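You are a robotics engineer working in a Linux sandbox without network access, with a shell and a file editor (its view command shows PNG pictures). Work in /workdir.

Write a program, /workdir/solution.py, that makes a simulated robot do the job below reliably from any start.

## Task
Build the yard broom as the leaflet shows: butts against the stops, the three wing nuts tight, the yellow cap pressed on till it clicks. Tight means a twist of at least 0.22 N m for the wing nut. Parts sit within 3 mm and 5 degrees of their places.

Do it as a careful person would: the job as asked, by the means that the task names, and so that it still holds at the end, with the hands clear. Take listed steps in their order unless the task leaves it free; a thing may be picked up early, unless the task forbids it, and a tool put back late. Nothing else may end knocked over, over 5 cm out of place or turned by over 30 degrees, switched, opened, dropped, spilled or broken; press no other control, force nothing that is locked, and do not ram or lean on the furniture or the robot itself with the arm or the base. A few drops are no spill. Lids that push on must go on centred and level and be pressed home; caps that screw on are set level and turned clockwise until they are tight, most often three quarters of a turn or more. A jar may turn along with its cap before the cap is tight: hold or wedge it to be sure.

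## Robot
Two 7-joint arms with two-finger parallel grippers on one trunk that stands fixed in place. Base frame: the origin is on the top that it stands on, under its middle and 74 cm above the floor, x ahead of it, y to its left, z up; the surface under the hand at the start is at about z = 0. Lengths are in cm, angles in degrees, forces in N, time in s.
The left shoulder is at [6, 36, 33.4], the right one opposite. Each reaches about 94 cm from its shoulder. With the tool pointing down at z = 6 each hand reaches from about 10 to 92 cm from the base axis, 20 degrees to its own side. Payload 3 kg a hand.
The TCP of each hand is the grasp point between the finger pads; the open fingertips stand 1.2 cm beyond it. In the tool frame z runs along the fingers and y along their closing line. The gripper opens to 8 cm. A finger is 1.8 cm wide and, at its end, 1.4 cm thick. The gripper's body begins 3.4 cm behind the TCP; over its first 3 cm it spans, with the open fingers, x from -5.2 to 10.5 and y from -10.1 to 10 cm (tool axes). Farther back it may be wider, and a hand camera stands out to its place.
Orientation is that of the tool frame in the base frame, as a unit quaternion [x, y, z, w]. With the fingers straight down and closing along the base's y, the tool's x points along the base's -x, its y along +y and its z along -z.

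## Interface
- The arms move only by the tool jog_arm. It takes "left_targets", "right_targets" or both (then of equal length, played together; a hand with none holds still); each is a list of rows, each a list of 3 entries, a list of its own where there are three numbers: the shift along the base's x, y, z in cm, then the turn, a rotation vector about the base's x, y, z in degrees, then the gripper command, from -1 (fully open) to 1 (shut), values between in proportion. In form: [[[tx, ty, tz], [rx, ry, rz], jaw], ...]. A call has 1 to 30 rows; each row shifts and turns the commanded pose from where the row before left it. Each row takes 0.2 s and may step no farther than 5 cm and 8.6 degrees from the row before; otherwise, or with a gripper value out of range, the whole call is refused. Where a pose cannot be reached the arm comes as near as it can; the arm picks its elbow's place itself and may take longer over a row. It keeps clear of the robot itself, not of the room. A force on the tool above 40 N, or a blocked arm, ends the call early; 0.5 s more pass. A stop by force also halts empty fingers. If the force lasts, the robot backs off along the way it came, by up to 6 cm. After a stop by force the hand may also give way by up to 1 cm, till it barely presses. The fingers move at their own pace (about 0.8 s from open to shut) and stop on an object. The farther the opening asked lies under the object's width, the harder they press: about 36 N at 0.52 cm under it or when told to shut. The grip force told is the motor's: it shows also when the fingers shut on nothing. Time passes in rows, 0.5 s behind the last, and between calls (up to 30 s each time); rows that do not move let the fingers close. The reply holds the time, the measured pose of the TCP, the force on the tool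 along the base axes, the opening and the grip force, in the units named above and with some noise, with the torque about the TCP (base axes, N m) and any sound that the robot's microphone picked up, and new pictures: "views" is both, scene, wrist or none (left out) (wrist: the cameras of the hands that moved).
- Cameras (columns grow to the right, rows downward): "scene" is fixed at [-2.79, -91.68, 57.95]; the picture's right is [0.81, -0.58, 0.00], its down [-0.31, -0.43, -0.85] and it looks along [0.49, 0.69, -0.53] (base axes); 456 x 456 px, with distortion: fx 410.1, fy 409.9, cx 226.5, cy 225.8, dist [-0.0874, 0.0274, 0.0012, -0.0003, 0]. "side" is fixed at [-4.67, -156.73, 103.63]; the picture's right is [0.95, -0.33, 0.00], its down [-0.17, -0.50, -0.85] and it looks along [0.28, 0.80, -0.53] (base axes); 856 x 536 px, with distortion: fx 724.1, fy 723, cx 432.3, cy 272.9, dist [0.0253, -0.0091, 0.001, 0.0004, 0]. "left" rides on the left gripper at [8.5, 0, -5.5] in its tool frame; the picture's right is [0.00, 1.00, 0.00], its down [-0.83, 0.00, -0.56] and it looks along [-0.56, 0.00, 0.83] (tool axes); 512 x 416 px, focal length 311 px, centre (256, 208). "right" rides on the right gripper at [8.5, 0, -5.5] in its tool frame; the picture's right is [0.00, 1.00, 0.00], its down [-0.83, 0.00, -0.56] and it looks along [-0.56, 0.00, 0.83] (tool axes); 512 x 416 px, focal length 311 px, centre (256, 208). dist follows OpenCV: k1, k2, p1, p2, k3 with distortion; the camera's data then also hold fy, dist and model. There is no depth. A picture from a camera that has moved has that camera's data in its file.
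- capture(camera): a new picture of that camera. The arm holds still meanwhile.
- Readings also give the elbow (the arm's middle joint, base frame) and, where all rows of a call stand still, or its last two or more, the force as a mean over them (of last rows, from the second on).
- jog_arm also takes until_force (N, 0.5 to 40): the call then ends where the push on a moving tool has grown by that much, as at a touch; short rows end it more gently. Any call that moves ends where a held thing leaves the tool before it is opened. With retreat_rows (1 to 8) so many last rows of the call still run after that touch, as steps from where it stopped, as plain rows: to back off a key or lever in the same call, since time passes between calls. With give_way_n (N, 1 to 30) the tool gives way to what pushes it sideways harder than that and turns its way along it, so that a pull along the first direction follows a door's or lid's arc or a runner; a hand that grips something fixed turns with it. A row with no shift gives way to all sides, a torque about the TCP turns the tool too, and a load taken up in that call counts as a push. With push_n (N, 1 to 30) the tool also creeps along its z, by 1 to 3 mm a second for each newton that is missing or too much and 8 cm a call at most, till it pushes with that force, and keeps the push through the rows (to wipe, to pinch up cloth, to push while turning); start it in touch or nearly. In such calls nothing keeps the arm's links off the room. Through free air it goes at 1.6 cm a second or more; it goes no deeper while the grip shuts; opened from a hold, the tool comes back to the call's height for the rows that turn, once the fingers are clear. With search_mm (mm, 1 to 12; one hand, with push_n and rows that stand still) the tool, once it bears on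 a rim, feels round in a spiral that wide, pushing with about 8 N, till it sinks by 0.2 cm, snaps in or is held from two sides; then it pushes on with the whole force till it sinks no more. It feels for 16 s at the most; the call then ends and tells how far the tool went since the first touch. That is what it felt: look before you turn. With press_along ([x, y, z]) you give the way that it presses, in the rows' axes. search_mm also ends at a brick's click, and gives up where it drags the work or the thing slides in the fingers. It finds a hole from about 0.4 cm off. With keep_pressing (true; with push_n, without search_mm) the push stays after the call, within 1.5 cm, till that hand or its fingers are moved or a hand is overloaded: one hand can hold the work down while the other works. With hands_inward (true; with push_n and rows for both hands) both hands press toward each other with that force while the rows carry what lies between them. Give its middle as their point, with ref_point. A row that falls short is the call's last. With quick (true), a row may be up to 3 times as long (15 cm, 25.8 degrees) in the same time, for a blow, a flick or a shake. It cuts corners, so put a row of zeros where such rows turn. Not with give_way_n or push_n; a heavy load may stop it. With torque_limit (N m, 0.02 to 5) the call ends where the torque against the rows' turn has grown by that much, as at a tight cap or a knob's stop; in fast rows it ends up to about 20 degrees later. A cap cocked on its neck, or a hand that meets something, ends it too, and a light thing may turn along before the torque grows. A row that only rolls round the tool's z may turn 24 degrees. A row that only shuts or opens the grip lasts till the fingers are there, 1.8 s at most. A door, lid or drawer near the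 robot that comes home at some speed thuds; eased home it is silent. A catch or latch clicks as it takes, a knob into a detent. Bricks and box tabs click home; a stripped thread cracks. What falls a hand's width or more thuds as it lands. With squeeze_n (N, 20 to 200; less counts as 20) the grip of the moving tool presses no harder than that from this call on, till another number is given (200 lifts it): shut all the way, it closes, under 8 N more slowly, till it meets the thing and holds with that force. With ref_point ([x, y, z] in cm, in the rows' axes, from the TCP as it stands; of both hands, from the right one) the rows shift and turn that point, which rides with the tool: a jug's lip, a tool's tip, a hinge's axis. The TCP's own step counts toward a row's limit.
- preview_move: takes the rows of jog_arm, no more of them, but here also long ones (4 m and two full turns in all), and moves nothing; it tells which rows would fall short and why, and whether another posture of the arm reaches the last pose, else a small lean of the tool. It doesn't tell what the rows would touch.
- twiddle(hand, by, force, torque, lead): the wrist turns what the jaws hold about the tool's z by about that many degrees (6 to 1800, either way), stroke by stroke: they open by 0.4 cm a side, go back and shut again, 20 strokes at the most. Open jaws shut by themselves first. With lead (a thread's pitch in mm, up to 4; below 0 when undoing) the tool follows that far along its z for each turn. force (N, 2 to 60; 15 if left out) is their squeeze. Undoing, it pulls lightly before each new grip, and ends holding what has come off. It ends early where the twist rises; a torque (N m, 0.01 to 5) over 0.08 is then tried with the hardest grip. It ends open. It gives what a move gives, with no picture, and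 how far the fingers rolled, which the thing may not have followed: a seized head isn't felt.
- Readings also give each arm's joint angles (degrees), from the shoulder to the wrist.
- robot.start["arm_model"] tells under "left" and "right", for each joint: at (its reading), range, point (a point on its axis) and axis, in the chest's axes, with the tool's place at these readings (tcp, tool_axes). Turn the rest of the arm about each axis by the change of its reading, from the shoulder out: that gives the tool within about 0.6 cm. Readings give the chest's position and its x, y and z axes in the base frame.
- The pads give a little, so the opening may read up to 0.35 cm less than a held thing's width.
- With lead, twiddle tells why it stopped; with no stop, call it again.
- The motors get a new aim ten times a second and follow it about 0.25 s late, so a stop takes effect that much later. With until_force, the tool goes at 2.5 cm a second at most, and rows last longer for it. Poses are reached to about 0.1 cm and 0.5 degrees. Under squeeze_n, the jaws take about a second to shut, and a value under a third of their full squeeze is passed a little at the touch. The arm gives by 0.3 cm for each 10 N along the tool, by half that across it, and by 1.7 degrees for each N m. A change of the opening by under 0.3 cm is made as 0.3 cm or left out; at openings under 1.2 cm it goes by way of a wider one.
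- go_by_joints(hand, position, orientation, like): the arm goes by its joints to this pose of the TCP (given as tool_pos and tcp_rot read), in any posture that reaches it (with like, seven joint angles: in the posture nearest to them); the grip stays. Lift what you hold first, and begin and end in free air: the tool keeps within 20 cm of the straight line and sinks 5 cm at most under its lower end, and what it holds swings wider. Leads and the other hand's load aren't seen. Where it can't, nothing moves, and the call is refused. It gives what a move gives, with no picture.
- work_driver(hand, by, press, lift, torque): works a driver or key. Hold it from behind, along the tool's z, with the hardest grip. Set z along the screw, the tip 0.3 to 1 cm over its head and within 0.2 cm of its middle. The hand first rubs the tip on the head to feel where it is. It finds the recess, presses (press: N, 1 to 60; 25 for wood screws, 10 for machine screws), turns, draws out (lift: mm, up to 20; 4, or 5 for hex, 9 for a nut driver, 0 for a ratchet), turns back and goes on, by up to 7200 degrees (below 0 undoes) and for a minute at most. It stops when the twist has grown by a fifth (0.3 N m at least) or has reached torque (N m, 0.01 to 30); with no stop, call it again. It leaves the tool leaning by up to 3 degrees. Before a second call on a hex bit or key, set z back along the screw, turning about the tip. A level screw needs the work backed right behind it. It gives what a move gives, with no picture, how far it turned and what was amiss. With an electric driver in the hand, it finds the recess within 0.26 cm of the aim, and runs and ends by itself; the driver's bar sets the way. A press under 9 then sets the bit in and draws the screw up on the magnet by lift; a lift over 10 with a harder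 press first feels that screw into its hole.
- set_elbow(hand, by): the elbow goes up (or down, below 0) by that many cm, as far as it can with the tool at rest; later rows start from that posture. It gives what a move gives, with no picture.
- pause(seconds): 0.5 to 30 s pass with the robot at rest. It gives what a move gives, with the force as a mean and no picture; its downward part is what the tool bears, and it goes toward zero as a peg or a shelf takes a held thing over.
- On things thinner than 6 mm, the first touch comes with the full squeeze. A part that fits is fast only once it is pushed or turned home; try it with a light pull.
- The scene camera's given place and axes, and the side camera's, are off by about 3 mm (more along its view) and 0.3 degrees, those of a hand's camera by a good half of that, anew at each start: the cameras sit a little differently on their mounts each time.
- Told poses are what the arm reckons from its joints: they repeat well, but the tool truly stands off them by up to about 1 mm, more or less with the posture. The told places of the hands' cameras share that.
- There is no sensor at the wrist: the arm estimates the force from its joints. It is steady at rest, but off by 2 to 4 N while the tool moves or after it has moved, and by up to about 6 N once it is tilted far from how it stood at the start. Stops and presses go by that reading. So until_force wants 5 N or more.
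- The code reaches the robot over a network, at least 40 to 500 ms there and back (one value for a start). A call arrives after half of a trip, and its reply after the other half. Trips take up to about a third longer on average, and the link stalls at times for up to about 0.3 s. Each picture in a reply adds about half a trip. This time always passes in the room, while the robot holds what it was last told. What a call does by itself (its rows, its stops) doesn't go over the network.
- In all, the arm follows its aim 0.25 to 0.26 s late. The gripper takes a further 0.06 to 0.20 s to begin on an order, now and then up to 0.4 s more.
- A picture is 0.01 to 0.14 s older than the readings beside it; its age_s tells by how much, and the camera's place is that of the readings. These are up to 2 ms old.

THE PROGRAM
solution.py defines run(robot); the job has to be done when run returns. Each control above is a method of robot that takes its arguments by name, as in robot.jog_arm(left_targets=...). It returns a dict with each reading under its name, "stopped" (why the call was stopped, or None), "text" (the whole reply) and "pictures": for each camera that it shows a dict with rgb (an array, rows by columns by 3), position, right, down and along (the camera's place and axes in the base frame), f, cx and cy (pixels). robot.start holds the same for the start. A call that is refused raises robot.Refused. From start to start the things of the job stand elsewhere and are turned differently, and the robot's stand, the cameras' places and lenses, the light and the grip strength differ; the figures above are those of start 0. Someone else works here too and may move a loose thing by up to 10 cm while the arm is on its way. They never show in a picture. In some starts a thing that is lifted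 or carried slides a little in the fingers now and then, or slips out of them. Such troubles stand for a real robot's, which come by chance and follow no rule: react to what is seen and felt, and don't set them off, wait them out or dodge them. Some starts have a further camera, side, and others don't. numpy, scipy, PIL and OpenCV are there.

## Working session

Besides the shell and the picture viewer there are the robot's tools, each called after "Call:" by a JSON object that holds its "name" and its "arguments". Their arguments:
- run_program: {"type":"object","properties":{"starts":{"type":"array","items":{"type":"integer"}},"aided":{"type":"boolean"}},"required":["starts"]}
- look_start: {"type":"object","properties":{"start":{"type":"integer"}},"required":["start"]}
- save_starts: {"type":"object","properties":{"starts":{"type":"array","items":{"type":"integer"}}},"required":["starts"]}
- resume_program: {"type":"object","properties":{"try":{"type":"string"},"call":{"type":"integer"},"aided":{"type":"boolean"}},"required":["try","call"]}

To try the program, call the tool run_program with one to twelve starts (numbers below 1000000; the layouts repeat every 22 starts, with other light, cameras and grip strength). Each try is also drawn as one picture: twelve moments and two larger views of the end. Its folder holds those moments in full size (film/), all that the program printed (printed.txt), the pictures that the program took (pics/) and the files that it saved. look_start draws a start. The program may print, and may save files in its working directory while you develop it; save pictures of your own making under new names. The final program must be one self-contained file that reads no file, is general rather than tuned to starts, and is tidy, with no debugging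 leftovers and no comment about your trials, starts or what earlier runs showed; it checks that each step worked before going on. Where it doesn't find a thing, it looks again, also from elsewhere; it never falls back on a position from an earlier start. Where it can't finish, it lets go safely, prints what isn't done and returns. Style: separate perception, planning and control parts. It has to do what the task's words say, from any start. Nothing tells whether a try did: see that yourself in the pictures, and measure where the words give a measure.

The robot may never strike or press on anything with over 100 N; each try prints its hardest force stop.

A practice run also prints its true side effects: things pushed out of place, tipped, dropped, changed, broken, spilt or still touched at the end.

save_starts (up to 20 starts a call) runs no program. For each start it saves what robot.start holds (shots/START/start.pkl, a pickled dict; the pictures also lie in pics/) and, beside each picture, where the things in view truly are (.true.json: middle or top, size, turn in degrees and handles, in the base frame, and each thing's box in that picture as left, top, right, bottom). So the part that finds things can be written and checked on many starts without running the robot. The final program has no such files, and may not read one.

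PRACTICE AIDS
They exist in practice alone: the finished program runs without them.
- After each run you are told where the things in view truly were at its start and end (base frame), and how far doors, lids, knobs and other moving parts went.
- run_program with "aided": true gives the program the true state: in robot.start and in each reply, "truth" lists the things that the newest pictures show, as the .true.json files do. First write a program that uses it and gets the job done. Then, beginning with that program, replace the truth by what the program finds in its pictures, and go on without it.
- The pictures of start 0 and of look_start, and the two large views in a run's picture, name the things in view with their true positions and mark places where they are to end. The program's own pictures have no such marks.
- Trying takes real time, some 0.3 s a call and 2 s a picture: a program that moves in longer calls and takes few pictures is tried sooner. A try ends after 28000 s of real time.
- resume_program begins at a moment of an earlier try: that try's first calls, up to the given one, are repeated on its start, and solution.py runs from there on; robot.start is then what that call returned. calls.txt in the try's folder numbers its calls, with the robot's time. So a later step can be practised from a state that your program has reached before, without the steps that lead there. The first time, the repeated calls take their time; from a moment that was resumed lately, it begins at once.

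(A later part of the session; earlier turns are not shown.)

```bash
cd /workdir; cat src/p70*.py; cat dev/hooks.py dev/full.py
```

```text
# ======================================================================================
# The job
# ======================================================================================

# Half turns that bring a started nut near its washer, and the twists (N m) of the two rounds of tightening.
RUN_DOWN, TWISTS = 9, (0.45, 0.6)


class Job(Handler):
    """The steps of the leaflet."""

    def __init__(self, robot):
        super().__init__(robot)
        self.butts_home = self.tight = False

    def take_stock(self):
        """Find the fixtures and all the parts."""
        shop, views = self.shop, []
        left, right = (hand.tool.p[1] for hand in self.hands)
        for shift in (0, -5, 4):
            views += self.survey(survey_tour(left, right, shift))
            trays, leaflets, bundles = find_trays(views), find_leaflets(views), find_bundles(views)
            if trays and leaflets and len(bundles) > 4:
                break
        else:
            raise Trouble("the work place is not to be recognised")
        shop.furnish(trays[0], leaflets[0], find_wall(views, trays[0].p[1] + 35),
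                     np.median([pose(BUNDLE_LENGTH * EX)[1] for pose in bundles]))
        shop.parts += [Thing(WASHER, trays[0] @ Pose(rest)) for rest in WASHERS_ON_TRAY]
        for kind, count, _ in sorted(STEPS, key=lambda step: step[0] is NUT):
            for pose in itertools.islice(self.sightings(kind, views, []) if kind is not WASHER else (), count):
                shop.parts.append(Thing(kind, pose))
        for kind, count, _ in STEPS:
            while len(shop.all(kind)) < count:
                shop.parts.append(Thing(kind, self.search(kind, trays[0].p)))
        for t in shop.parts + shop.fixtures: log('stock', t.kind.name, fp(t.pose))
        dump_shop(shop)
        shop.choose_site()

    def place_shell(self, way):
        self.transfer(way)
        shell = way.thing
        off = self.shop.site.inv() @ shell.pose
        if np.linalg.norm(off.p) > 1.0 or abs(off.yaw) > 3.0:
            raise Trouble("the shell is not where the broom is to be built")
        shell.seat = way.seat
        self.shop.set_site(shell.pose)

    def butt_gaps(self, hand):
        """How far each bundle in the shell is from its stop. One that is out of its groove counts as loose again."""
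        view, gaps = self.look_down(self.shop.site(-2.5 * EX), 22, hand), []
        self.sight_broom(view)
        for bundle in self.shop.fitted(BUNDLE):
            fit = fit_pose(bundle_shape, bundle.pose, [view], (0.5, 0.3, 0.05, 0, 0.2, 1), (9, 6, 4, 3, 2, 1.5))
            off = bundle.pose.inv() @ fit.pose
            log('SEAT', np.round(bundle.seat.p[1], 1), fp(off), round(fit.share, 2))
            gaps.append(off.p[0])
            if fit.share < 0.3 or abs(off.p[1]) > 0.4 or off.p[0] < -0.3:
                bundle.lost = True
        if any(bundle.lost for bundle in self.shop.all(BUNDLE)):
            raise Trouble("a bundle does not lie in its groove")
        return gaps

    def lay_bundle(self, way):
        """Drop a bundle into its groove, a little short of the stop; the fingers stay above its neighbours."""
        hand = self.take(way)
        release = way.target @ Pose((0.5, 0, 0.95), turn(-3 * EY))
        self.bring(hand, raised(hand.placing(release), 5))
        self.check_load(hand)
        hand.move(raised(hand.placing(release), 1.5))
        hand.settle(raised(hand.placing(release), 1.5))
        hand.sink(hand.placing(release)[2], step=0.5)
        self.leave(hand, way, hand.width + 0.9)
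        self.butts_home = False
        self.butt_gaps(hand)

    def leave(self, hand, way, opening):
        """Let a thing go in its seat."""
        hand.open(opening)
        way.thing.seat, way.thing.pose = way.seat, self.shop.site @ way.seat
        hand.withdraw()

    def close_gaps(self):
        """Slide the shell under the bundles till all the butts are against the stops."""
        shell = self.shop.one(SHELL)
        arm, grasp = min(self.shop.picks(shell, shell.pose, without=self.shop.fitted(BUNDLE)), key=lambda p: p[1].cost)
        hand = self.hand(arm)
        for _ in range(3):
            gap = max(self.butt_gaps(hand))
            if gap < 0.15:
                self.butts_home = True
                return
            self.reach_for(hand, shell, grasp)
            start = hand.tool.p
            hand.feel(-(gap + 0.3) * shell.pose.R[:, 0], 15, 0.2)
            hand.open(grasp.opening)
            self.shop.set_site(shell.pose.shifted((hand.tool.p - start) * (1, 1, 0)))
            hand.withdraw()
        raise Trouble("the butts do not come up to the stops")

    def thread(self, way):
        """Put the bar, the handle or the cover on its studs."""
        shop, thing, seat, hand = self.shop, way.thing, way.seat, self.hand(way.arm)
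        studs = {BAR.name: STUDS[:2], HANDLE.name: STUDS[2:], COVER.name: STUDS}[thing.kind.name]
        rise = STUD_TOP - lowest(moved(seat, balls(thing.kind.solids)))
        holes = seat.inv()(studs + (STUD_TOP - rise) * EZ)
        hand.opening = 8.0
        self.bring(hand, raised(way.arm.stance(way.target @ way.grasp.tool), rise + 4))
        self.sight_broom(hand.look())
        self.take(way)

        def over(height):
            return hand.placing((shop.site @ seat).shifted(height * EZ))

        self.bring(hand, over(rise + 2.0))
        self.check_load(hand)
        for _ in range(4):
            hand.move(over(rise + 0.5))
            self.check_load(hand)
            hand.settle(over(rise + 0.35), 0.045, hand.held(holes))
            if not hand.sink(over(rise - 1.0)[2], step=0.15) and self.check_load(hand) < 1.5:
                break
            hand.move(raised(hand.stance, 2.0))
        else:
            raise Trouble(f"the {thing.kind.name} does not go on its studs")
        hand.sink(over(0)[2], step=0.2)
        log('seated', (shop.site.inv() @ thing.pose).p)
        self.leave(hand, way, hand.width + 1.0)
        if not self.refit(thing, hand.look()):
            log('NOT SEEN')
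        log('off', fp((shop.site @ seat).inv() @ thing.pose))
        shop.set_site(shop.site)

    def sight_stud(self, hand, seat, yaw):
        """Where a stud stands, as this hand sees it from straight above, and that view. Its washer marks it best."""
        shop = self.shop
        self.bring(hand, backed(np.r_[shop.site(seat.p)[:2], STUD_TOP, yaw, 0, 0], 6.0, -6.3))
        view = hand.look()
        self.sight_broom(view)
        ringed = all(np.linalg.norm(free.p - seat.p) > 1.0 for free in shop.free_seats(WASHER))
        point = shop.site(seat.p) if ringed else np.r_[shop.site(seat.p)[:2], STUD_TOP]
        fit = fit_from_above(ring_shape if ringed else stud_shape, point, view)
        log('stud', fit.pose.p - point, round(fit.share, 2), fit.seen)
        return (fit.pose.p if fit.share > 0.55 else point)[:2], view

    def start_on_stud(self, way, yaw):
        """Take a washer or a nut, and slip it over the end of its stud."""
        hand, underside = self.take(way), way.thing.kind.solids[0].low[2]
        for _ in range(3):
            spot, _ = self.sight_stud(hand, way.seat, yaw)

            def over(height):
                axes = turn(wrap(yaw - hand.stance[3]) * EZ) @ rests_level(0)(hand.load.pose).R
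                return hand.placing(Pose((*spot, STUD_TOP - underside + height), axes))

            hand.move(over(1.0))
            self.check_load(hand)
            hand.settle(over(0.3), 0.04, [hand.held.p])
            hand.sink(over(-0.9)[2], 7.0, 0.1)
            if hand.tool.p[2] > over(-0.5)[2]:
                hand.jog([hand.row()] * 2, push_n=5, search_mm=3)
            log('depth', hand.tool.p[2] - over(0)[2])
            if hand.tool.p[2] < over(-0.5)[2]:
                return hand
            hand.move(raised(hand.stance, 1.5))
        raise Trouble(f"the {way.thing.kind.name} does not go on its stud")

    def fit_washer(self, way):
        hand = self.start_on_stud(way, way.arm.stance(way.target @ way.grasp.tool)[3])
        self.leave(hand, way, way.grasp.opening)
        fit = fit_pose(ring_shape, way.thing.pose, [hand.look()], (0.2, 0.2, 0.1, 0, 0, 0))
        log('ring', fit.pose.p - way.thing.pose.p, fit.share)
        if fit.share < 0.4 or np.linalg.norm(fit.pose.p - way.thing.pose.p) > 0.5:
            way.thing.lost = True
            raise Trouble("the washer does not lie on its stud")

    def grip_nut(self, hand, stance):
        """Shut the fingers on the boss of a nut that is on its stud."""
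        hand.move(stance)
        hand.settle(stance, 0.08)
        hand.shut()
        if not hand.grips(2 * BOSS_RADIUS):
            raise Trouble("the fingers missed the wing nut on its stud")

    def swing_back(self, hand, stance):
        """Let the nut go, and take it again half a turn back."""
        hand.opening, hand.load = WING_CLEARANCE, None
        hand.jog([hand.row()] + [hand.row(spin=22.5 * EZ)] * 8)
        self.grip_nut(hand, np.r_[stance[:3], hand.stance[3], 0, 0])

    def fit_nut(self, way):
        """Run a nut down till just over its washer. Tightened before the others are down, it would tip the cover."""
        hand, nut = self.start_on_stud(way, way.arm.mid_yaw(way.target.p) + 90), way.thing
        hand.roll(-180, 15, push_n=5)
        nut.seat, stance = way.seat, np.r_[nut.pose.p[:2], way.seat.p[2] + NUT_GRIP]
        log('nut starts at', nut.pose.p[2])
        for _ in range(RUN_DOWN):
            self.swing_back(hand, stance)
            if hand.roll(-180, 15, torque_limit=0.35):
                break
        self.leave(hand, way, WING_CLEARANCE)

    def steady(self, kind):
        """Take hold of the broom by its handle or its cover."""
        arm, grasp = self.shop.steadying(kind)
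        self.reach_for(self.hand(arm), self.shop.one(kind), grasp)
        self.together = True
        return self.hand(arm)

    def turn_tight(self, hand, nut, twist):
        """Turn a nut till it resists with this twist."""
        middle, hand.opening = hand.arm.mid_yaw(nut.pose.p), WING_CLEARANCE
        spot, view = self.sight_stud(hand, nut.seat, middle + 45)
        yaw = middle + 60 + wrap(wing_yaw((*spot, nut.seat.p[2]), view) - middle - 60, 180)
        stance = np.r_[spot, nut.seat.p[2] + NUT_GRIP, yaw, 0, 0]
        hand.move(raised(stance, LIFT))
        self.grip_nut(hand, stance)
        for strokes in range(2 * RUN_DOWN):
            if hand.roll(middle - 90 - hand.stance[3], 7, torque_limit=twist):
                break
            self.swing_back(hand, stance)
        else:
            raise Trouble("a wing nut does not grow tight")
        log('tight after', strokes, yaw - hand.stance[3], hand.moment, hand.width)
        hand.open(WING_CLEARANCE)
        hand.withdraw()

    def tighten(self):
        """Twice round the nuts, while the other hand's fingers stand either side of the handle lest the broom turn."""
        fork = self.steady(HANDLE)
        fork.open(fork.width + 0.4)
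        for twist in TWISTS:
            for nut in self.shop.fitted(NUT):
                self.turn_tight(self.other(fork), nut, twist)
        self.tight = True
        self.free_hands()

    def line_up(self, hand, gap):
        """Bring the mouth of the load this far before the handle's end, both being seen in one picture."""
        handle = self.shop.one(HANDLE)

        def before(distance, height=0.0):
            return hand.placing((handle.pose @ Pose((HANDLE_LENGTH + distance) * EX)).shifted(height * EZ))

        hand.move(before(-4.0, 4.0))
        self.sight_spigot(hand.look())
        hand.move(before(1.5, 4.0))
        for _ in range(2):
            hand.settle(before(gap, 1.0), 0.08)
            hand.sink(before(gap)[2])
            self.sight_spigot(hand.look())
            self.check_load(hand)
            log('mouth', fp(handle.pose.inv() @ hand.load.pose))
            if np.linalg.norm(handle.pose.inv()(hand.load.pose.p)[1:]) < 0.06:
                break

    def sight_spigot(self, view):
        handle = self.shop.one(HANDLE)
        end = handle.pose @ Pose(HANDLE_LENGTH * EX)
        fit = fit_pose(handle_shape, handle.pose, [view], (0.5, 0.5, 0.2, 0, 0, 1.0), (20, 14, 9, 6, 4, 3, 2, 1.5), end)
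        log('spigot', fp(end), '->', fp(fit.pose @ Pose(HANDLE_LENGTH * EX)), round(fit.share, 2), fit.seen)
        if fit.share > 0.4:
            handle.pose = fit.pose

    def push_on(self, way):
        """Push the grip or the cap onto the handle while the other hand holds the head."""
        shop, thing, handle = self.shop, way.thing, self.shop.one(HANDLE)
        hand = self.take(way)
        self.bring(hand, raised(hand.placing(handle.pose @ Pose((HANDLE_LENGTH + 1.0) * EX)), 4.0))
        self.together = True
        self.steady(COVER)
        self.line_up(hand, 0.6)
        axis = -handle.pose.R[:, 0]
        home = HANDLE_STEP if thing.kind is GRIP else HANDLE_LENGTH - CAP_DEPTH

        def left():
            return handle.pose.inv()(thing.pose.p)[0] - home

        start = left()
        if hand.feel(1.6 * axis, 8.0, 0.1):
            log('blocked', left()); hand.look()
            hand.jog([hand.row()] * 2, push_n=10, search_mm=3, press_along=list(map(float, axis)))
            log('searched', left(), hand.reply['text'][-400:])
        hand.look()
        if left() < start - 1.1:
            for force in (15, 30):
                hand.feel((left() + 0.8) * axis, force, 0.4)
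                log('pushed', left(), hand.reply['text'][-300:])
                hand.look()
        self.leave(hand, way, way.grasp.opening)
        hand.look()
        self.free_hands()

    def advance(self):
        """Do the next thing that the job calls for."""
        shop = self.shop
        if not shop.site:
            return self.take_stock()
        if not shop.loose(BUNDLE) and not self.butts_home:
            return self.close_gaps()
        if not shop.loose(NUT) and not self.tight:
            return self.tighten()
        way = shop.next_move()
        log('NEXT', way.thing.kind.name, way.arm.side, 'IN' if way.seat else 'aside', way.arm.stance(way.thing.pose @ way.grasp.tool), way.arm.stance(way.target @ way.grasp.tool), fp(way.target))
        fit = {SHELL.name: self.place_shell, BUNDLE.name: self.lay_bundle, WASHER.name: self.fit_washer,
               NUT.name: self.fit_nut, GRIP.name: self.push_on, CAP.name: self.push_on}.get(way.thing.kind.name, self.thread)
        return fit(way) if way.seat else self.transfer(way)

    def progress(self):
        return sum(bool(thing.seat) for thing in self.shop.parts) + bool(self.shop.site) + self.butts_home + self.tight

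    def undone(self):
        """What remains to be done, in words."""
        counts = [(count - len(self.shop.fitted(kind)), kind.name) for kind, count, _ in STEPS]
        return ([f"{count} {name} to fit" for count, name in counts if count]
                + ["butts to bring to the stops"] * (not self.butts_home) + ["wing nuts to tighten"] * (not self.tight))

    def work(self, until=lambda: False):
        """Go on till the job is done, setting things right after each trouble. Give up where nothing comes of that."""
        best, steps, troubles, troubled = 0, 0, 0, False
        while self.undone() and not until():
            try:
                if troubled:
                    self.recover()
                troubled = False
                self.advance()
            except (Trouble, self.robot.Refused) as trouble:
                log('TROUBLE', trouble); traceback.print_exc(file=_log)
                troubled, troubles = True, troubles + 1
                if troubles >= MOST_TROUBLES:
                    raise Trouble(str(trouble))
            steps += 1
            if self.progress() > best:
                best, steps, troubles = self.progress(), 0, 0
                checkpoint(self)
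            elif steps > MOST_MOVES / 2:
                raise Trouble("moving things about leads nowhere")


# ---------------- dev hooks (not in the final program) ----------------
import sys, pickle, time, os, traceback
np.set_printoptions(precision=2, suppress=True, linewidth=220)
_log = open('log.txt', 'w', buffering=1)
_out = sys.stdout
def log(*a): print(*a, file=_log)
def fp(p): return f'({p.p[0]:.2f},{p.p[1]:.2f},{p.p[2]:.2f} y{p.yaw:.1f} t{np.degrees(np.arcsin(np.clip(p.R[2,0],-1,1))):.1f},{np.degrees(np.arcsin(np.clip(p.R[2,1],-1,1))):.1f})'
def swivel(r, h):
    sh = np.array([6, 36 if h == 'left' else -36, 33.4]); z = Rotation.from_quat(r[h + '_tcp_rot']).as_matrix()[:, 2]
    hub = np.array(r[h + '_tool_pos']) - 20.7 * z - sh
    return float(np.cross(EZ, unit(hub * (1, 1, 0))) @ (np.array(r[h + '_elbow']) - sh))
class Spy:
    def __init__(s, robot, n0=0): s.r = robot; s.n = n0; s.start = robot.start; s.Refused = robot.Refused
    def __getattr__(s, name):
        f = getattr(s.r, name)
        def call(**kw):
            r = f(**kw); s.n += 1; s.last = r
            hs = [h for h in ('left', 'right') if h + '_targets' in kw or kw.get('hand') == h]
            opts = {k: v for k, v in kw.items() if not k.endswith('_targets')}
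            if name == 'preview_move':
                short = [r.get(h + ' hand would fall short') for h in hs]
                if any(short): log(f'  #{s.n} preview', hs, str(short)[:160])
                return r
            t = ''
            for h in hs:
                q = Rotation.from_matrix(Rotation.from_quat(r[h + '_tcp_rot']).as_matrix() * (-1, 1, -1)).as_euler('ZYX', degrees=True) * (1, -1, 1)
                t += f" {h[0].upper()}{len(kw.get(h + '_targets', []))} {np.array(r[h + '_tool_pos'])} {np.round(q, 1)} F{np.array(r[h + '_wrist_force'])} Mz{r[h + '_moment'][2]} w{r[h + '_width']} e{swivel(r, h):.0f}"
            extra = {k: v for k, v in r.items() if not k.startswith(('left', 'right', 'chest')) and k not in ('text', 'clock', 'pictures', 'stopped', 'truth')}
            log(f"  #{s.n} {r['clock']:.1f}{'' if name == 'jog_arm' else ' ' + name}{t}", opts or '', r['stopped'] or '', extra or '')
            return r
        return call
_views = []
_look = Hand.look
def _spy_look(self):
    v = _look(self); v.n = self.robot.n
    P = dict(self.reply['pictures'][self.side]); P['rgb'] = np.asarray(P['rgb'], np.uint8)
    P.update(hand=self.side, width=self.width, offset=(self.camera.offset.p, self.camera.offset.R), gains=self.camera.gains, truth=self.reply.get('truth'))
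    if SAVE_VIEWS: pickle.dump(P, open(f'v{v.n:04d}.pkl', 'wb'))
    return v
SAVE_VIEWS = True
Hand.look = _spy_look
KINDS = {k.name: k for k in list(globals().values()) if isinstance(k, Kind)}
class _P(pickle.Pickler):
    def persistent_id(s, o):
        if isinstance(o, Kind): return ('kind', o.name)
        if isinstance(o, Spy): return ('robot',)
        if isinstance(o, type) and o.__name__ in globals() and globals()[o.__name__] is o and o.__module__ == Pose.__module__: return ('class', o.__name__)
def save_state(job, name):
    rep = {h: h.reply for h in job.hands}
    for h in job.hands: h.reply = None
    _P(open(f'ck_{name}.pkl', 'wb')).dump(job)
    for h in job.hands: h.reply = rep[h]
    log(f'== checkpoint {name} at call {job.hands[0].robot.n}')
    open('ck.txt', 'a').write(f'{name} {job.hands[0].robot.n}\n')
def load_state(robot, run, name):
    n = [int(l.split()[1]) for l in open(f'/workdir/runs/{run}/ck.txt') if l.split()[0] == name][-1]
    spy = Spy(robot, n)
    class U(pickle.Unpickler):
        def persistent_load(s, pid): return KINDS[pid[1]] if pid[0] == 'kind' else spy if pid[0] == 'robot' else globals()[pid[1]]
    job = U(open(f'/workdir/runs/{run}/ck_{name}.pkl', 'rb')).load()
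    for h in job.hands: h.read(robot.start)
    return job
_survey = Handler.survey
def _spy_survey(self, tour):
    pics = []; _pic = Hand.picture
    def pic(h):
        P = _pic(h); Q = dict(P); Q['rgb'] = np.asarray(Q['rgb'], np.uint8); Q.update(hand=h.side, width=h.width); pics.append(Q); return P
    Hand.picture = pic
    try: return _survey(self, tour)
    finally:
        Hand.picture = _pic
        k0 = len([f for f in os.listdir('.') if f.startswith('sv')])
        for k, Q in enumerate(pics): pickle.dump(Q, open(f'sv{k0 + k}.pkl', 'wb'))
Handler.survey = _spy_survey
def dump_shop(w, name='shop.pkl'):
    pickle.dump(([(t.kind.name, t.pose.p, t.pose.R) for t in w.parts], [(t.kind.name, t.pose.p, t.pose.R) for t in w.fixtures]), open(name, 'wb'))
def checkpoint(job):
    save_state(job, f'p{job.progress():g}'); log('cpu', round(time.process_time()))
def guarded(job, **kw):
    try: job.work(**kw); print('done' if not job.undone() else 'paused')
    except Exception:
        traceback.print_exc(file=_log); print('FAILED', traceback.format_exc()[-250:]); save_state(job, 'fail')
def run(robot):
    job = Job(Spy(robot))
    def ready():
        w = job.shop
        return job.tight and all(not is_upright(t.pose, 0) for t in w.all(GRIP) + w.all(CAP))
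    guarded(job, until=lambda: job.tight)
    if job.tight:
        try:
            for _ in range(6):
                way = job.shop.next_move()
                if way.seat: break
                job.transfer(way)
        except Exception: traceback.print_exc(file=_log)
        save_state(job, 'tight')
```

```bash
cd /workdir; nproc; free -g | head -2; cat runs/033_start3/ck.txt | tr '\n' ';'; echo; for n in 40 539 600 711 906 1110; do grep -m1 "#$n " runs/033_start3/log.txt | cut -c1-60; done; ls -la --time-style=full-iso runs/033_start3/ck_*.pkl | awk '{print $7,$9}' | sort | cut -c1-8,19- | tr '\n' ';'; cat dev/lg.sh; cat dev/x1.py; cat build.py
```

```text
2
               total        used        free      shared  buff/cache   available
Mem:               3           0           3           0           0           3
p1 40;p2 224;p3 265;p4 289;p5 311;p6 333;p7 355;p8 377;p9 399;p10 421;p11 452;p12 479;p13 512;p14 539;p15 558;p16 578;p17 600;p18 711;p19 811;p20 906;p21 1110;tight 1110;
  #40 71.7 L1 [55.77 17.55  8.93] [ 10.1 -19.9  -0.1] F[-1.6
  #539 748.6 L1 [37.61 10.54 11.78] [ 4.4  0.3 -0.4] F[-0.8 
  #600 840.0 L1 [39.81 18.86 11.9 ] [-115.4    0.1    0.1] F
  #711 1023.2 L4 [29.69  9.83 12.04] [177.8  -0.2  -0. ] F[ 
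  #906 1384.1 R4 [39.9  18.4  12.07] [13.7  0.3 -0. ] F[ 1.6
  #1110 1698.8 R1 [40.18 17.73 12.17] [169.4   0.2   0. ] F[
18:37:25 runs/033_start3/ck_p1.pkl;18:41:03 runs/033_start3/ck_p2.pkl;18:41:49 runs/033_start3/ck_p3.pkl;18:42:12 runs/033_start3/ck_p4.pkl;18:42:33 runs/033_start3/ck_p5.pkl;18:42:53 runs/033_start3/ck_p6.pkl;18:43:15 runs/033_start3/ck_p7.pkl;18:43:35 runs/033_start3/ck_p8.pkl;18:43:57 runs/033_start3/ck_p9.pkl;18:44:18 runs/033_start3/ck_p10.pkl;18:45:03 runs/033_start3/ck_p11.pkl;18:45:47 runs/033_start3/ck_p12.pkl;18:46:35 runs/033_start3/ck_p13.pkl;18:47:17 runs/033_start3/ck_p14.pkl;18:47:50 runs/033_start3/ck_p15.pkl;18:48:23 runs/033_start3/ck_p16.pkl;18:49:02 runs/033_start3/ck_p17.pkl;18:55:29 runs/033_start3/ck_p18.pkl;19:02:21 runs/033_start3/ck_p19.pkl;19:08:36 runs/033_start3/ck_p20.pkl;19:23:41 runs/033_start3/ck_p21.pkl;19:23:41 runs/033_start3/ck_tight.pkl;#!/bin/bash
# lg.sh RUN START FROM TO [width]
sed -n "$3,$4p" /workdir/runs/$1*_start$2/log.txt | grep -v '^    \|\^\^\|~~\|^  File\|^Traceback\|^<run_path' | sed "s/{'views': 'wrist'}/V/; s/{'hand'.*//; s/{'until_force': \([0-9.]*\)}/U\1/; s/  */ /g; s/; another posture of the arm reaches the last pose/;AP/; s/the arm would meet/meet/" | cut -c1-${5:-150}
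def explore(robot):
    job = Job(robot); L, R = job.hands
    seed = int(abs(L.tool.p[0]) * 100); rng = np.random.default_rng(seed); out = []
    L.move(np.array([48, 30, 34, 0, 0, 0.])); L.square()
    cfgs = [np.r_[6 + 32 * np.cos(np.radians(a)), -36 + 32 * np.sin(np.radians(a)), 42, a, 0, 0] for a in (-85, -50, -20, 10)]
    cfgs += [np.array([38, -18, 20, 100, 0, 0.]), np.array([45, -10, 20, -70, 0, 0.])]
    for idle in cfgs:
        R.move(raised(R.stance, 42 - R.tool.p[2])); R.follow([np.r_[idle[:2], 42, idle[3:]], idle], 4.5)
        R.arm.cramped = True; R.square(); R.arm.cramped = False
        L.jog([L.row()])
        for k in range(110):
            for _ in range(1000):
                c = np.array([6, -36, 0]) if k % 3 == 0 else idle[:3] if k % 3 == 1 else np.zeros(3)
                p = np.r_[c[:2] + rng.uniform(8, 24) * level(rng.uniform(-30, 130))[:2], rng.choice([2, 8, 14, 28] if idle[2] > 30 or k % 3 != 1 else [18, 20, 26])]
                g = np.r_[p, L.arm.mid_yaw(p) + rng.uniform(-155, 155), rng.choice([0, 0, 0, -48, -20, 20, 28]), 0]
                pre = g + np.r_[rng.uniform(16, 24) * level(heading(p - c) + rng.uniform(-40, 40))[:2], 0, 0, 0, 0]
                if L.arm.ease([g, pre]) > 0: break
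            else: continue
            way = np.array([L.stance, *between(L.stance, np.r_[pre[:2], L.stance[2], pre[3:]], 40, 40), pre, *between(pre, g, 3, 40)])
            way[:, :3] = way[:, :3]
            poses = [stance_pose(s) for s in way]
            rows = [L.row(b.p - a.p, turn_vector(b.R @ a.R.T)) for a, b in zip(poses, poses[1:])]
            r = robot.preview_move(left_targets=rows)
            out.append((way, r.get('left hand would fall short'), R.reply['right_joint angles'], L.reply['left_joint angles'], R.stance))
    pickle.dump((out, robot.start['arm_model']), open('explore.pkl', 'wb'))
def push(robot):
    job = load_state(robot, '033_start3', 'tight'); w = job.shop; w.refused = []
    try:
        for k in range(6):
            if not job.undone(): break
            job.advance()
        job.look_down(w.site(28 * EX), 18)
    except Exception: traceback.print_exc(file=_log); print(traceback.format_exc()[-300:])
def run(robot):
    push(robot) if robot.start['clock'] > 5 else explore(robot)
import glob,sys
parts=sorted(glob.glob('/workdir/src/p*.py'))
code=''.join(open(p).read() for p in parts)
open('/workdir/dev/prog.py','w').write(code)
if len(sys.argv)>1:
    extra='' if sys.argv[1]=='final' else open('/workdir/dev/hooks.py').read()+''.join(open(f'/workdir/dev/{a}').read() for a in sys.argv[1:] if a!='dbg')
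    open('/workdir/solution.py','w').write(code+extra)
```

```bash
cd /workdir; awk '/checkpoint p17 /{f=1} f{print} /checkpoint p18 /{exit}' runs/033_start3/log.txt | cut -c1-170 | sed -n 28,75p
```

```text
    self.reach_for(hand, thing, grasp)
    ~~~~~~~~~~~~~~^^^^^^^^^^^^^^^^^^^^
  File "solution.py", line 1861, in reach_for
    self.bring(hand, backed(goal, HOVER, grasp.peek), [backed(goal, HOVER), goal])
    ~~~~~~~~~~^^^^^^^^^^^^^^^^^^^^^^^^^^^^^^^^^^^^^^^^^^^^^^^^^^^^^^^^^^^^^^^^^^^^
  File "solution.py", line 1759, in bring
    self.travel(hand, goal, then)
    ~~~~~~~~~~~^^^^^^^^^^^^^^^^^^
  File "solution.py", line 1748, in travel
    raise NoWay(f"the {hand.side} hand has no clear way")
<run_path>.NoWay: the right hand has no clear way
  #611 847.1 L1 [26.82 60.63 41.93] [50.1 -0.  -0.1] F[-1.4 -0.6 -1.7] Mz-0.01 w3.45 e5   
  #612 848.1 L1 [26.82 60.63 41.93] [50.1 -0.  -0.1] F[-1.3 -0.6 -1.7] Mz-0.05 w4.65 e5   
  #613 849.0 R1 [ 26.52 -60.43  42.11] [-50.2  -0.3   0. ] F[ 1.6 -0.6 -0.9] Mz-0.05 w2.81 e1   
  #614 850.0 R1 [ 26.52 -60.43  42.11] [-50.2  -0.3   0. ] F[ 1.6 -0.5 -0.9] Mz-0.04 w4.0 e1   
NEXT wing nut left aside [60.75 26.45  1.3  -1.98 -0.    0.  ] [60.05 19.91  1.28 28.02 -0.    0.  ] (60.42,19.21,0.68 y-152.0 t-0.0,89.9)
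  #616 854.9 L15 [60.82 26.54  8.24] [-1.9 -0.2 -0. ] F[ 1.5 -1.1  0. ] Mz0.0 w3.04 e4   
  #617 855.7 L1 [60.84 26.58  8.26] [-1.8 -0.1 -0. ] F[ 1.4 -1.1  0. ] Mz-0.01 w3.04 e3 {'views': 'wrist'}  
refit wing nut (60.72,25.65,0.70 y178.0 t-0.0,89.9) -> (60.64,25.65,0.70 y177.5 t-2.9,87.1) 0.71 67
  #618 857.5 L2 [60.77 26.56  4.3 ] [-2.8  2.9  0.3] F[ 0.  -0.8  0.3] Mz-0.13 w3.04 e4   
  #619 859.1 L5 [60.61 26.54  4.26] [-2.3  3.2 -0.1] F[-1.1 -3.4 -0.9] Mz-0.01 w3.04 e4   
  #620 860.9 L6 [60.82 26.53  1.38] [-2.3  3.2 -0.1] F[-1.1 -1.9  0.1] Mz-0.07 w3.04 e4 {'until_force': 8.0}  
  #621 861.8 L1 [60.82 26.53  1.39] [-2.3  3.2 -0.1] F[-1.  -2.1  0.1] Mz-0.07 w1.61 e4   
width 1.61 expected 1.6
  #622 863.2 L4 [60.56 26.52  8.37] [-2.2  3.2 -0.1] F[-0.7 -2.6 -0.1] Mz0.0 w1.61 e4   
  #624 865.0 L6 [60.23 20.06  8.24] [27.8 -0.1 -0.1] F[-0.5 -2.1 -2.4] Mz-0.02 w1.61 e3   
  #625 866.1 L3 [60.28 19.99  2.8 ] [27.8 -0.1 -0.2] F[-1.3 -2.4  0.4] Mz0.01 w1.61 e3   
  #626 867.9 L6 [60.31 19.96  1.4 ] [27.8 -0.1 -0.2] F[-0.8 -2.1  1.4] Mz0.01 w1.61 e3 {'until_force': 6.0}  
  #627 868.9 L1 [60.21 20.03  1.28] [28.4  0.1 -0.3] F[-0.2 -1.4 -0.1] Mz-0.02 w2.99 e3   
  #628 870.2 L4 [60.18 20.04  8.26] [28.4  0.1 -0.3] F[-0.5 -0.7 -2.6] Mz-0.01 w2.99 e2   
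  #629 871.0 L1 [60.19 20.04  8.31] [28.4  0.1 -0.3] F[ 0.1 -0.2 -2.5] Mz0.04 w2.99 e2 {'views': 'wrist'}  
refit wing nut (60.50,19.16,0.70 y-152.2 t-0.0,90.0) -> (60.50,19.17,0.70 y-148.6 t-2.8,87.2) 0.7 67
NEXT wing nut left aside [ 59.62  20.61   1.51 -58.65  20.    -0.  ] [ 20.01  -4.46   2.19 -88.65 -48.     0.  ] (20.01,-4.34,0.32 y178.7 t-1.1,22.3)
  #631 876.9 L14 [58.56 22.71  8.08] [-59.1  19.8   0.5] F[-0.7 -1.  -1. ] Mz-0.11 w4.6 e12   
  #632 878.9 go_by_joints L0 [58.61 22.74  8.04] [-59.2  19.9   0.4] F[-1.6 -2.9 -2.2] Mz-0.09 w4.6 e4 {'hand': 'left', 'position': [58.56, 22.71, 8.08], 'orientation': [
  #634 879.8 go_by_joints L0 [58.63 22.73  8.08] [-59.2  19.8   0.5] F[-1.7 -2.8 -2.2] Mz-0.08 w4.6 e4 {'hand': 'left', 'position': [58.61, 22.74, 8.04], 'orientation': [
  #635 881.9 L8 [63.35 14.7   8.91] [-59.  -20.    0.2] F[-3.6 -2.8  1. ] Mz0.07 w8.0 e0   
  #636 882.7 L1 [63.33 14.71  8.9 ] [-59.1 -19.9   0.1] F[-3.2 -2.5 -0.5] Mz0.04 w8.0 e0 {'views': 'wrist'}  
refit wing nut (60.50,19.17,0.70 y-148.6 t-2.8,87.2) -> (60.62,19.25,0.70 y-147.0 t-0.6,89.3) 0.76 60
  #638 886.4 L8 [58.85 22.9   8.13] [-56.3  19.8  -2.5] F[ 0.   0.1 -0.8] Mz-0.18 w4.6 e3   
  #639 888.0 go_by_joints L0 [58.84 22.92  8.1 ] [-56.2  19.9  -2.5] F[-2.6 -1.3  0.3] Mz-0.11 w4.6 e4 {'hand': 'left', 'position': [58.85, 22.9, 8.13], 'orientation': [0
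  #640 889.0 L2 [59.49 21.63  4.31] [-56.3  19.9  -2.5] F[-1.5 -1.  -1. ] Mz-0.18 w4.6 e4   
  #641 890.8 L6 [59.96 20.73  1.6 ] [-56.3  19.9  -2.4] F[-1.3 -0.1 -1.4] Mz-0.11 w4.6 e5 {'until_force': 8.0}  
  #642 891.9 L1 [59.95 20.74  1.59] [-56.3  19.9  -2.4] F[-1.1  0.  -1.5] Mz-0.13 w3.33 e5   
width 3.33 expected 3.3958621689200763
  #643 893.3 L4 [59.23 21.98  8.27] [-56.2  19.9  -2.5] F[ 1.3 -1.4 -0.7] Mz-0.27 w3.33 e4   
  #645 894.1 go_by_joints L0 [59.25 21.97  8.26] [-56.3  19.9  -2.4] F[ 1.3 -1.4 -0.5] Mz-0.26 w3.33 e4 {'hand': 'left', 'position': [59.23, 21.98, 8.27], 'orientation': 
  #646 897.9 L16 [20.29 -7.38  7.87] [-88.5 -48.2  -0. ] F[-0.3 -4.5 -0.7] Mz0.32 w3.33 e5   
```

```bash
cd /workdir; awk '/checkpoint p18 /{f=1} f{print} /checkpoint p19 /{exit}' runs/033_start3/log.txt | sed "s/{'views': 'wrist'}/V/; s/{'hand'.*//; s/{'until_force': \([0-9.]*\)}/U\1/; s/  */ /g" | cut -c1-130 | tail -62
```

```text
 #757 1101.7 L1 [59.59 51.41 8.35] [-60.4 0. 0.4] F[-0.8 -0.5 -1.8] Mz0.08 w2.83 e2 V 
refit wing nut (56.47,56.50,0.00 y-60.7 t0.0,0.0) -> (56.38,56.57,-0.00 y-61.2 t0.0,0.0) 0.59 99
 #758 1103.8 L3 [56.52 56.62 4.39] [-61.3 0.2 -0. ] F[ 0.1 -1.9 -0.5] Mz0.02 w2.83 e2 
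 #759 1105.7 L7 [56.5 56.55 1.27] [-61.2 -0. -0.2] F[ 1.2 -1.4 0.4] Mz0.11 w2.83 e2 U8.0 
 #760 1106.7 L1 [56.5 56.55 1.27] [-61.2 -0. -0.2] F[ 1.1 -1.5 0.5] Mz0.1 w1.31 e2 
width 1.31 expected 1.4
 #761 1108.0 L4 [56.52 56.59 8.3 ] [-61.2 -0. -0.2] F[-0.8 -2.3 -1.9] Mz-0.06 w1.31 e2 
 #763 1111.7 L15 [56.86 13.34 10.77] [15.9 0.3 -0. ] F[ 0.9 -1.2 -2.5] Mz0.06 w1.31 e1 
 #764 1112.4 L1 [56.86 13.34 10.76] [16.4 0.3 -0. ] F[ 0.9 -1.6 -2.9] Mz0.06 w1.31 e1 V 
refit cover (39.79,14.50,2.80 y94.8 t0.0,0.0) -> (39.96,14.43,2.76 y93.6 t0.0,0.1) 0.69 39
stud [-0.08 -0.05 0.19] 1.0 36
 #765 1113.4 L2 [50.96 11.16 7.12] [16. -0.2 0.1] F[ 1.3 -0.1 -1.9] Mz-0.02 w1.31 e1 
 #766 1114.2 L1 [50.92 11.21 7.06] [16. -0.3 0. ] F[ 1.4 -0.5 -2.4] Mz0.02 w1.31 e1 V 
in hand wing nut [-0.04 -0. -0.01] [-0.03 0.08 0.02] 0.78 77
 #767 1115.9 L5 [50.94 11.22 6.37] [16.4 0.2 0.3] F[-1.2 -1. -1.4] Mz0.02 w1.31 e1 
 #768 1117.4 L5 [50.85 11.17 6.4 ] [16. -0. -0.3] F[ 1.3 -1.7 -2. ] Mz-0.03 w1.31 e1 
 #769 1119.0 L5 [50.98 11.21 6.29] [16.4 -0.3 0.2] F[ 0.3 -1.3 -0.1] Mz0.0 w1.31 e1 
 #770 1120.5 L5 [50.84 11.18 6.38] [16. 0.3 -0.2] F[-0.9 -1.6 -0.8] Mz0.05 w1.31 e1 
 #771 1124.1 L13 [50.85 11.2 5.36] [16. 0.3 -0.2] F[-0.9 -1.5 -0.8] Mz0.01 w1.31 e1 U7.0 stopped in row 13 (left hand): the force 
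depth -0.6939526606938546
 #772 1127.2 L12 [50.9 11.13 5.31] [-163.7 0.1 -0. ] F[ 0. -2.4 6.9] Mz0.02 w1.31 e11 {'push_n': 5} 
nut starts at 4.0559991461677765
 #773 1130.4 L9 [50.81 11.2 5.03] [16.4 0.4 -0.2] F[ 0.5 -1.6 -0.1] Mz0.02 w4.62 e1 
 #774 1131.1 L1 [50.9 11.13 5.02] [16.1 -0.2 0. ] F[ 0.2 -2.1 -1.5] Mz0.04 w4.62 e1 
 #775 1132.3 L1 [50.9 11.14 5.05] [16.1 -0.2 0. ] F[-1.2 -2.1 -1.4] Mz-0.03 w1.33 e1 
 #776 1136.0 L12 [50.89 11.15 5.07] [-163.9 -0.4 -0.1] F[ 0.6 -3.4 -0.7] Mz-0.09 w1.33 e11 {'torque_limit': 0.35} 
 #777 1139.7 L9 [50.94 11.14 5.09] [16.1 -0.1 0. ] F[-1.7 -1. -1.6] Mz0.04 w4.62 e1 
 #778 1140.5 L1 [50.92 11.15 5.08] [16.1 -0.1 0. ] F[-1.7 -1. -1.6] Mz0.03 w4.62 e1 
 #779 1141.7 L1 [50.93 11.14 5.08] [16.1 -0.1 0. ] F[-1.8 -1. -1.5] Mz0.04 w1.31 e1 
 #780 1144.6 L12 [50.93 11.11 5.03] [-164.1 -0. -0.1] F[ 0.1 -1. -2. ] Mz0.12 w1.31 e11 {'torque_limit': 0.35} 
 #781 1147.4 L9 [50.96 11.14 5.05] [16.7 -0. -0.1] F[-0.8 -1.3 -0.2] Mz0.09 w4.62 e1 
 #782 1148.2 L1 [50.95 11.15 5.02] [16.2 -0. 0. ] F[-0.7 -1.1 -0.8] Mz0.12 w4.62 e1 
 #783 1149.3 L1 [50.93 11.19 5.04] [16.2 -0. 0. ] F[ 1.2 -1.7 -1.4] Mz0.11 w1.31 e1 
 #784 1152.4 L12 [50.88 11.19 5. ] [-163.8 0.1 0.1] F[-2.1 0.3 -1.2] Mz0.03 w1.31 e11 {'torque_limit': 0.35} 
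 #785 1155.3 L9 [50.94 11.16 5.05] [16.3 -0. 0. ] F[-0.3 -0.5 -0.2] Mz0.05 w4.62 e1 
 #786 1156.0 L1 [50.9 11.14 5.06] [16. -0. 0.] F[-0.4 0.2 0.1] Mz0.0 w4.62 e1 
 #787 1157.2 L1 [50.89 11.11 5.06] [16. -0. 0.] F[-0.2 0. 0.2] Mz0.02 w1.31 e1 
 #788 1160.9 L12 [50.84 11.06 5.02] [-164. 0. 0.1] F[ 0.9 -1.7 -1.3] Mz-0.03 w1.31 e11 {'torque_limit': 0.35} 
 #789 1164.4 L9 [50.87 11.14 4.98] [16.1 -0.3 0.2] F[-0.4 -1.7 -2.7] Mz-0.09 w4.62 e1 
 #790 1165.2 L1 [50.86 11.14 5.13] [16. 0.5 -0.1] F[ 0.1 -0.5 -1.4] Mz-0.17 w4.62 e1 
 #791 1166.8 L1 [50.86 11.15 5.12] [16.1 0.3 -0. ] F[ 0.2 -0.5 -1.5] Mz-0.2 w1.31 e1 
 #792 1172.2 L12 [50.9 11.18 5.13] [-163.9 0.3 -0.2] F[-0.7 -1.8 -3. ] Mz0.09 w1.31 e11 {'torque_limit': 0.35} 
 #793 1175.7 L9 [50.94 11.1 5.12] [16.3 0.3 -0.2] F[ 1.5 -1.1 -1.6] Mz-0.03 w4.62 e1 
 #794 1176.4 L1 [50.87 11.18 5.05] [16.3 0.2 0.3] F[ 1.1 -2.1 -0.3] Mz-0.09 w4.62 e1 
 #795 1177.6 L1 [50.87 11.18 5.06] [16.3 0.2 0.3] F[ 0.8 -1.9 0.2] Mz-0.1 w1.31 e1 
 #796 1183.3 L12 [50.9 11.13 5.07] [-163.8 0.1 0.2] F[-1.4 -1.7 -0.9] Mz0.06 w1.31 e11 {'torque_limit': 0.35} 
 #797 1186.8 L9 [50.92 11.21 5.1 ] [16.2 -0.1 0.1] F[ 0.4 -1.5 -1.3] Mz0.01 w4.62 e1 
 #798 1187.6 L1 [50.9 11.07 5.07] [16.3 -0.1 0.1] F[ 1.2 -0.2 -0.1] Mz0.04 w4.62 e1 
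 #799 1188.7 L1 [50.9 11.07 5.07] [16.2 -0.1 0.1] F[ 1.1 -0.2 0.2] Mz0.05 w1.31 e1 
 #800 1191.7 L12 [50.88 11.09 5.02] [-164.1 0.1 -0.2] F[-2.3 0.3 -0.6] Mz0.05 w1.31 e12 {'torque_limit': 0.35} 
 #801 1194.5 L9 [50.87 11.1 5.03] [16.6 0.1 -0. ] F[-0.9 -1.8 -2.4] Mz-0.04 w4.62 e1 
 #802 1195.3 L1 [50.93 11.16 5.05] [16.1 0.1 -0. ] F[-0.6 -1.8 -2.2] Mz-0.06 w4.62 e1 
 #803 1197.0 L1 [50.94 11.17 5.05] [16.1 0.1 -0. ] F[-0.4 -1.6 -2.2] Mz-0.03 w1.31 e1 
 #804 1201.5 L12 [50.86 11.15 5.04] [-163.8 -0. -0.1] F[ 0.4 -0.4 -4.2] Mz-0.06 w1.31 e11 {'torque_limit': 0.35} 
 #805 1205.0 L9 [50.91 11.1 5.06] [16.1 -0.1 0. ] F[-1. 0. -3.7] Mz0.09 w4.62 e1 
 #806 1205.7 L1 [50.93 11.22 5.08] [16.1 -0.1 -0.1] F[-0.7 -0.5 -3.7] Mz0.05 w4.62 e1 
 #807 1207.3 L5 [50.97 11.14 5.04] [16.1 0.3 0.2] F[0.9 1.2 0.4] Mz0.0 w4.62 e1 
 #808 1208.5 L1 [50.92 11.09 5.03] [16.1 0.4 0.2] F[0.5 1.3 0.3] Mz-0.02 w1.31 e1 
 #809 1213.0 L12 [50.92 11.06 5.03] [-163.8 0.3 -0. ] F[-2.8 -0.8 -3.9] Mz-0.06 w1.31 e12 {'torque_limit': 0.35} 
 #810 1214.9 L1 [50.92 11.08 5.05] [-163.8 0.3 -0. ] F[ 0.1 -0.8 -1.2] Mz-0.05 w4.62 e12 
 #811 1216.2 L4 [50.91 11.12 12.06] [-163.7 0.3 -0. ] F[-0.8 -1.9 -1.4] Mz-0.12 w4.62 e10 
== checkpoint p19 at call 811
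```

```bash
cd /workdir; awk '/checkpoint p20 /{f=1} f{print}' runs/033_start3/log.txt | grep -v '^    \|\^\^\|~~\|^  File\|^Traceback\|^<run_path' | grep 'tight\|TROUBLE\|torque\|stud\|preview' | sed "s/{'views': 'wrist'}/V/; s/{'hand'.*//; s/{'until_force': \([0-9.]*\)}/U\1/; s/  */ /g" | cut -c1-190 | tail -62
```

```text
stud [-0.05 0.06 0.19] 0.81 36
 #932 1434.1 R23 [29.86 9.8 5.09] [17.5 -0.4 0.2] F[ 1.5 1.2 -1.5] Mz-0.23 w1.31 e7 {'torque_limit': 0.45} 
 #937 1448.0 R26 [29.88 9.67 5.11] [17.8 -0.1 -0.3] F[2.3 0.7 0.3] Mz-0.15 w1.29 e7 {'torque_limit': 0.45} 
 #941 1460.3 R26 [29.81 9.74 5.1 ] [17.7 -0.1 -0.1] F[1.8 0.6 0.3] Mz0.08 w1.31 e7 {'torque_limit': 0.45} 
 #945 1470.8 R26 [29.77 9.76 5.02] [98.9 -0.2 0. ] F[1.7 0.7 0.4] Mz0.1 w1.38 e3 {'torque_limit': 0.45} stopped in row 15 (right hand): the torque grew by the amount asked; the commanded pos
tight after 3 77.619958509464 [-0.02 0.48 0.1 ] 1.38
stud [-0.08 -0.01 0.2 ] 0.83 36
 #954 1486.2 R28 [50.95 10.74 5.1 ] [ 1. 0.3 -0. ] F[ 2.1 0.7 -0.6] Mz0.17 w1.31 e10 {'torque_limit': 0.45} 
 #959 1502.8 R26 [50.94 10.71 5.08] [ 1.3 0.1 -0.2] F[1. 0.7 1.2] Mz0.18 w1.38 e10 {'torque_limit': 0.45} 
 #963 1510.0 R26 [50.95 10.79 5.06] [163.7 0.3 0. ] F[ 0. -0.7 0.2] Mz0.2 w1.38 e1 {'torque_limit': 0.45} stopped in row 4 (right hand): the torque grew by the amount asked; the commanded po
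tight after 2 30.060775441127703 [0.02 0.34 0.2 ] 1.38
 #966 preview ['right'] ['row 2, 3 (row 2: the arm would meet the other arm; short by 3.4 cm and 3.0 degrees; no clear posture reaches the last pose from here; it does with the tool tu
 #967 preview ['right'] ['row 2, 3 (row 2: the arm would meet the other arm; short by 2.9 cm and 2.0 degrees; no clear posture reaches the last pose from here; it does with the tool tu
 #968 preview ['right'] ['row 3, 4 (row 3: the arm would meet the other arm; short by 3.3 cm and 3.0 degrees; no clear posture reaches the last pose from here; it does with the tool tu
 #969 preview ['right'] ['row 3, 4 (row 3: the arm would meet the other arm; short by 3.6 cm and 2.0 degrees; no clear posture reaches the last pose from here; it does with the tool tu
 #970 preview ['right'] ['row 3, 4 (row 3: the arm would meet the other arm; short by 3.1 cm and 4.0 degrees; no clear posture reaches the last pose from here; it does with the tool tu
 #971 preview ['right'] ['row 2, 3, 4 (row 2: the arm would meet the other arm; short by 5.0 cm and 2.0 degrees; no clear posture reaches the last pose from here; it does with the tool
 #972 preview ['right'] ['row 3, 4, 5 (row 3: the arm would meet the other arm; short by 3.4 cm and 3.0 degrees; no clear posture reaches the last pose from here; it does with the tool
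 #973 preview ['right'] ['row 3, 4 (row 3: the arm would meet the other arm; short by 2.9 cm and 2.0 degrees; no clear posture reaches the last pose from here; it does with the tool tu
TROUBLE the right hand has no clear way
stud [-0.04 0.09 0.15] 0.86 36
 #1003 1556.2 R17 [29.79 9.72 5.09] [97.5 -0.1 0.5] F[-0.5 -0.8 1.6] Mz0.12 w1.38 e1 {'torque_limit': 0.45} stopped in row 7 (right hand): the torque grew by the amount asked; the commanded 
tight after 0 32.17374835072374 [-0.12 0.45 0.12] 1.38
stud [-0.07 -0.02 0.2 ] 0.75 36
 #1012 1568.0 R28 [50.88 10.5 5.19] [163.3 0.1 -0.2] F[ 1. -1.4 0.1] Mz0.4 w1.38 e-1 {'torque_limit': 0.45} stopped in row 7 (right hand): the torque grew by the amount asked; the commanded 
tight after 0 31.727344619218087 [-0.08 0.27 0.4 ] 1.38
 #1015 preview ['right'] ['row 2, 3 (row 2: the arm would meet the other arm; short by 3.5 cm and 3.0 degrees; no clear posture reaches the last pose from here; it does with the tool tu
 #1016 preview ['right'] ['row 2, 3 (row 2: the arm would meet the other arm; short by 3.2 cm and 2.0 degrees; no clear posture reaches the last pose from here; it does with the tool tu
 #1017 preview ['right'] ['row 3, 4 (row 3: the arm would meet the other arm; short by 3.6 cm and 3.0 degrees; no clear posture reaches the last pose from here; it does with the tool tu
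 #1018 preview ['right'] ['row 3, 4 (row 3: the arm would meet the other arm; short by 3.7 cm and 2.0 degrees; no clear posture reaches the last pose from here; it does with the tool tu
 #1019 preview ['right'] ['row 3, 4 (row 3: the arm would meet the other arm; short by 3.2 cm and 4.0 degrees; no clear posture reaches the last pose from here; it does with the tool tu
 #1020 preview ['right'] ['row 3, 4, 5 (row 3: the arm would meet the other arm; short by 3.5 cm and 3.0 degrees; no clear posture reaches the last pose from here; it does with the tool
 #1021 preview ['right'] ['row 3, 4 (row 3: the arm would meet the other arm; short by 3.1 cm and 3.0 degrees; no clear posture reaches the last pose from here; it does with the tool tu
 #1022 preview ['right'] ['row 4, 5 (row 4: the arm would meet the other arm; short by 3.3 cm and 0.0 degrees; no clear posture reaches the last pose from here; it does with the tool tu
TROUBLE the right hand has no clear way
stud [-0.03 0.09 0.14] 0.89 36
 #1050 1611.6 R16 [29.75 9.63 5.11] [96.2 -0.3 0.3] F[ 0.8 -0.9 0.1] Mz0.05 w1.38 e0 {'torque_limit': 0.45} stopped in row 6 (right hand): the torque grew by the amount asked; the commanded 
tight after 0 31.45670981164433 [-0.18 0.44 0.05] 1.38
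stud [-0.07 -0.01 0.16] 0.81 36
 #1059 1623.7 R28 [50.92 10.21 5.17] [162.5 -0. 0.2] F[0.4 0.7 0. ] Mz0.4 w1.38 e-2 {'torque_limit': 0.45} stopped in row 7 (right hand): the torque grew by the amount asked; the commanded p
tight after 0 31.20801486198883 [-0.16 0.27 0.4 ] 1.38
stud [-0.12 0.03 0.16] 0.86 36
 #1068 1639.3 R26 [40.12 17.83 5.05] [12.7 -0.1 -0.1] F[1.4 0.8 0.1] Mz-0.16 w1.31 e6 {'torque_limit': 0.45} 
 #1072 1650.9 R26 [40.16 17.93 5.09] [12.4 -0. 0. ] F[-0.9 2.4 0.3] Mz0.06 w1.38 e6 {'torque_limit': 0.45} 
 #1076 1656.7 R26 [40.07 17.89 5.1 ] [-177.4 -0.2 -0.3] F[0.6 0.4 0.1] Mz-0.15 w1.38 e-4 {'torque_limit': 0.45} stopped in row 3 (right hand): the torque grew by the amount asked; the comman
tight after 2 9.717720610228554 [-0.1 0.34 -0.15] 1.38
stud [-0.05 0.1 0.1 ] 0.89 36
 #1085 1667.6 R16 [29.85 9.43 5.1 ] [92.9 0.2 0.6] F[ 1.7 -0.2 0.9] Mz0.08 w1.38 e1 {'torque_limit': 0.6} stopped in row 7 (right hand): the torque grew by the amount asked; the commanded po
tight after 0 33.422552239877035 [-0.1 0.4 0.08] 1.38
stud [-0.06 -0.01 0.2 ] 0.83 36
 #1094 1679.4 R28 [51.01 9.96 5.19] [161.5 0.2 0.1] F[-1.1 -1.3 3.3] Mz0.53 w1.4 e-1 {'torque_limit': 0.6} stopped in row 7 (right hand): the torque grew by the amount asked; the commanded p
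tight after 0 32.983534311217454 [-0.18 0.43 0.53] 1.4
stud [-0.12 0.01 0.09] 0.89 36
 #1103 1691.3 R29 [40.18 17.72 5.13] [169.4 0.2 0. ] F[2.4 0.1 0.3] Mz-0.06 w1.38 e-3 {'torque_limit': 0.6} stopped in row 7 (right hand): the torque grew by the amount asked; the commanded 
tight after 0 40.56198895819449 [-0.04 0.44 -0.06] 1.38
== checkpoint tight at call 1110
```

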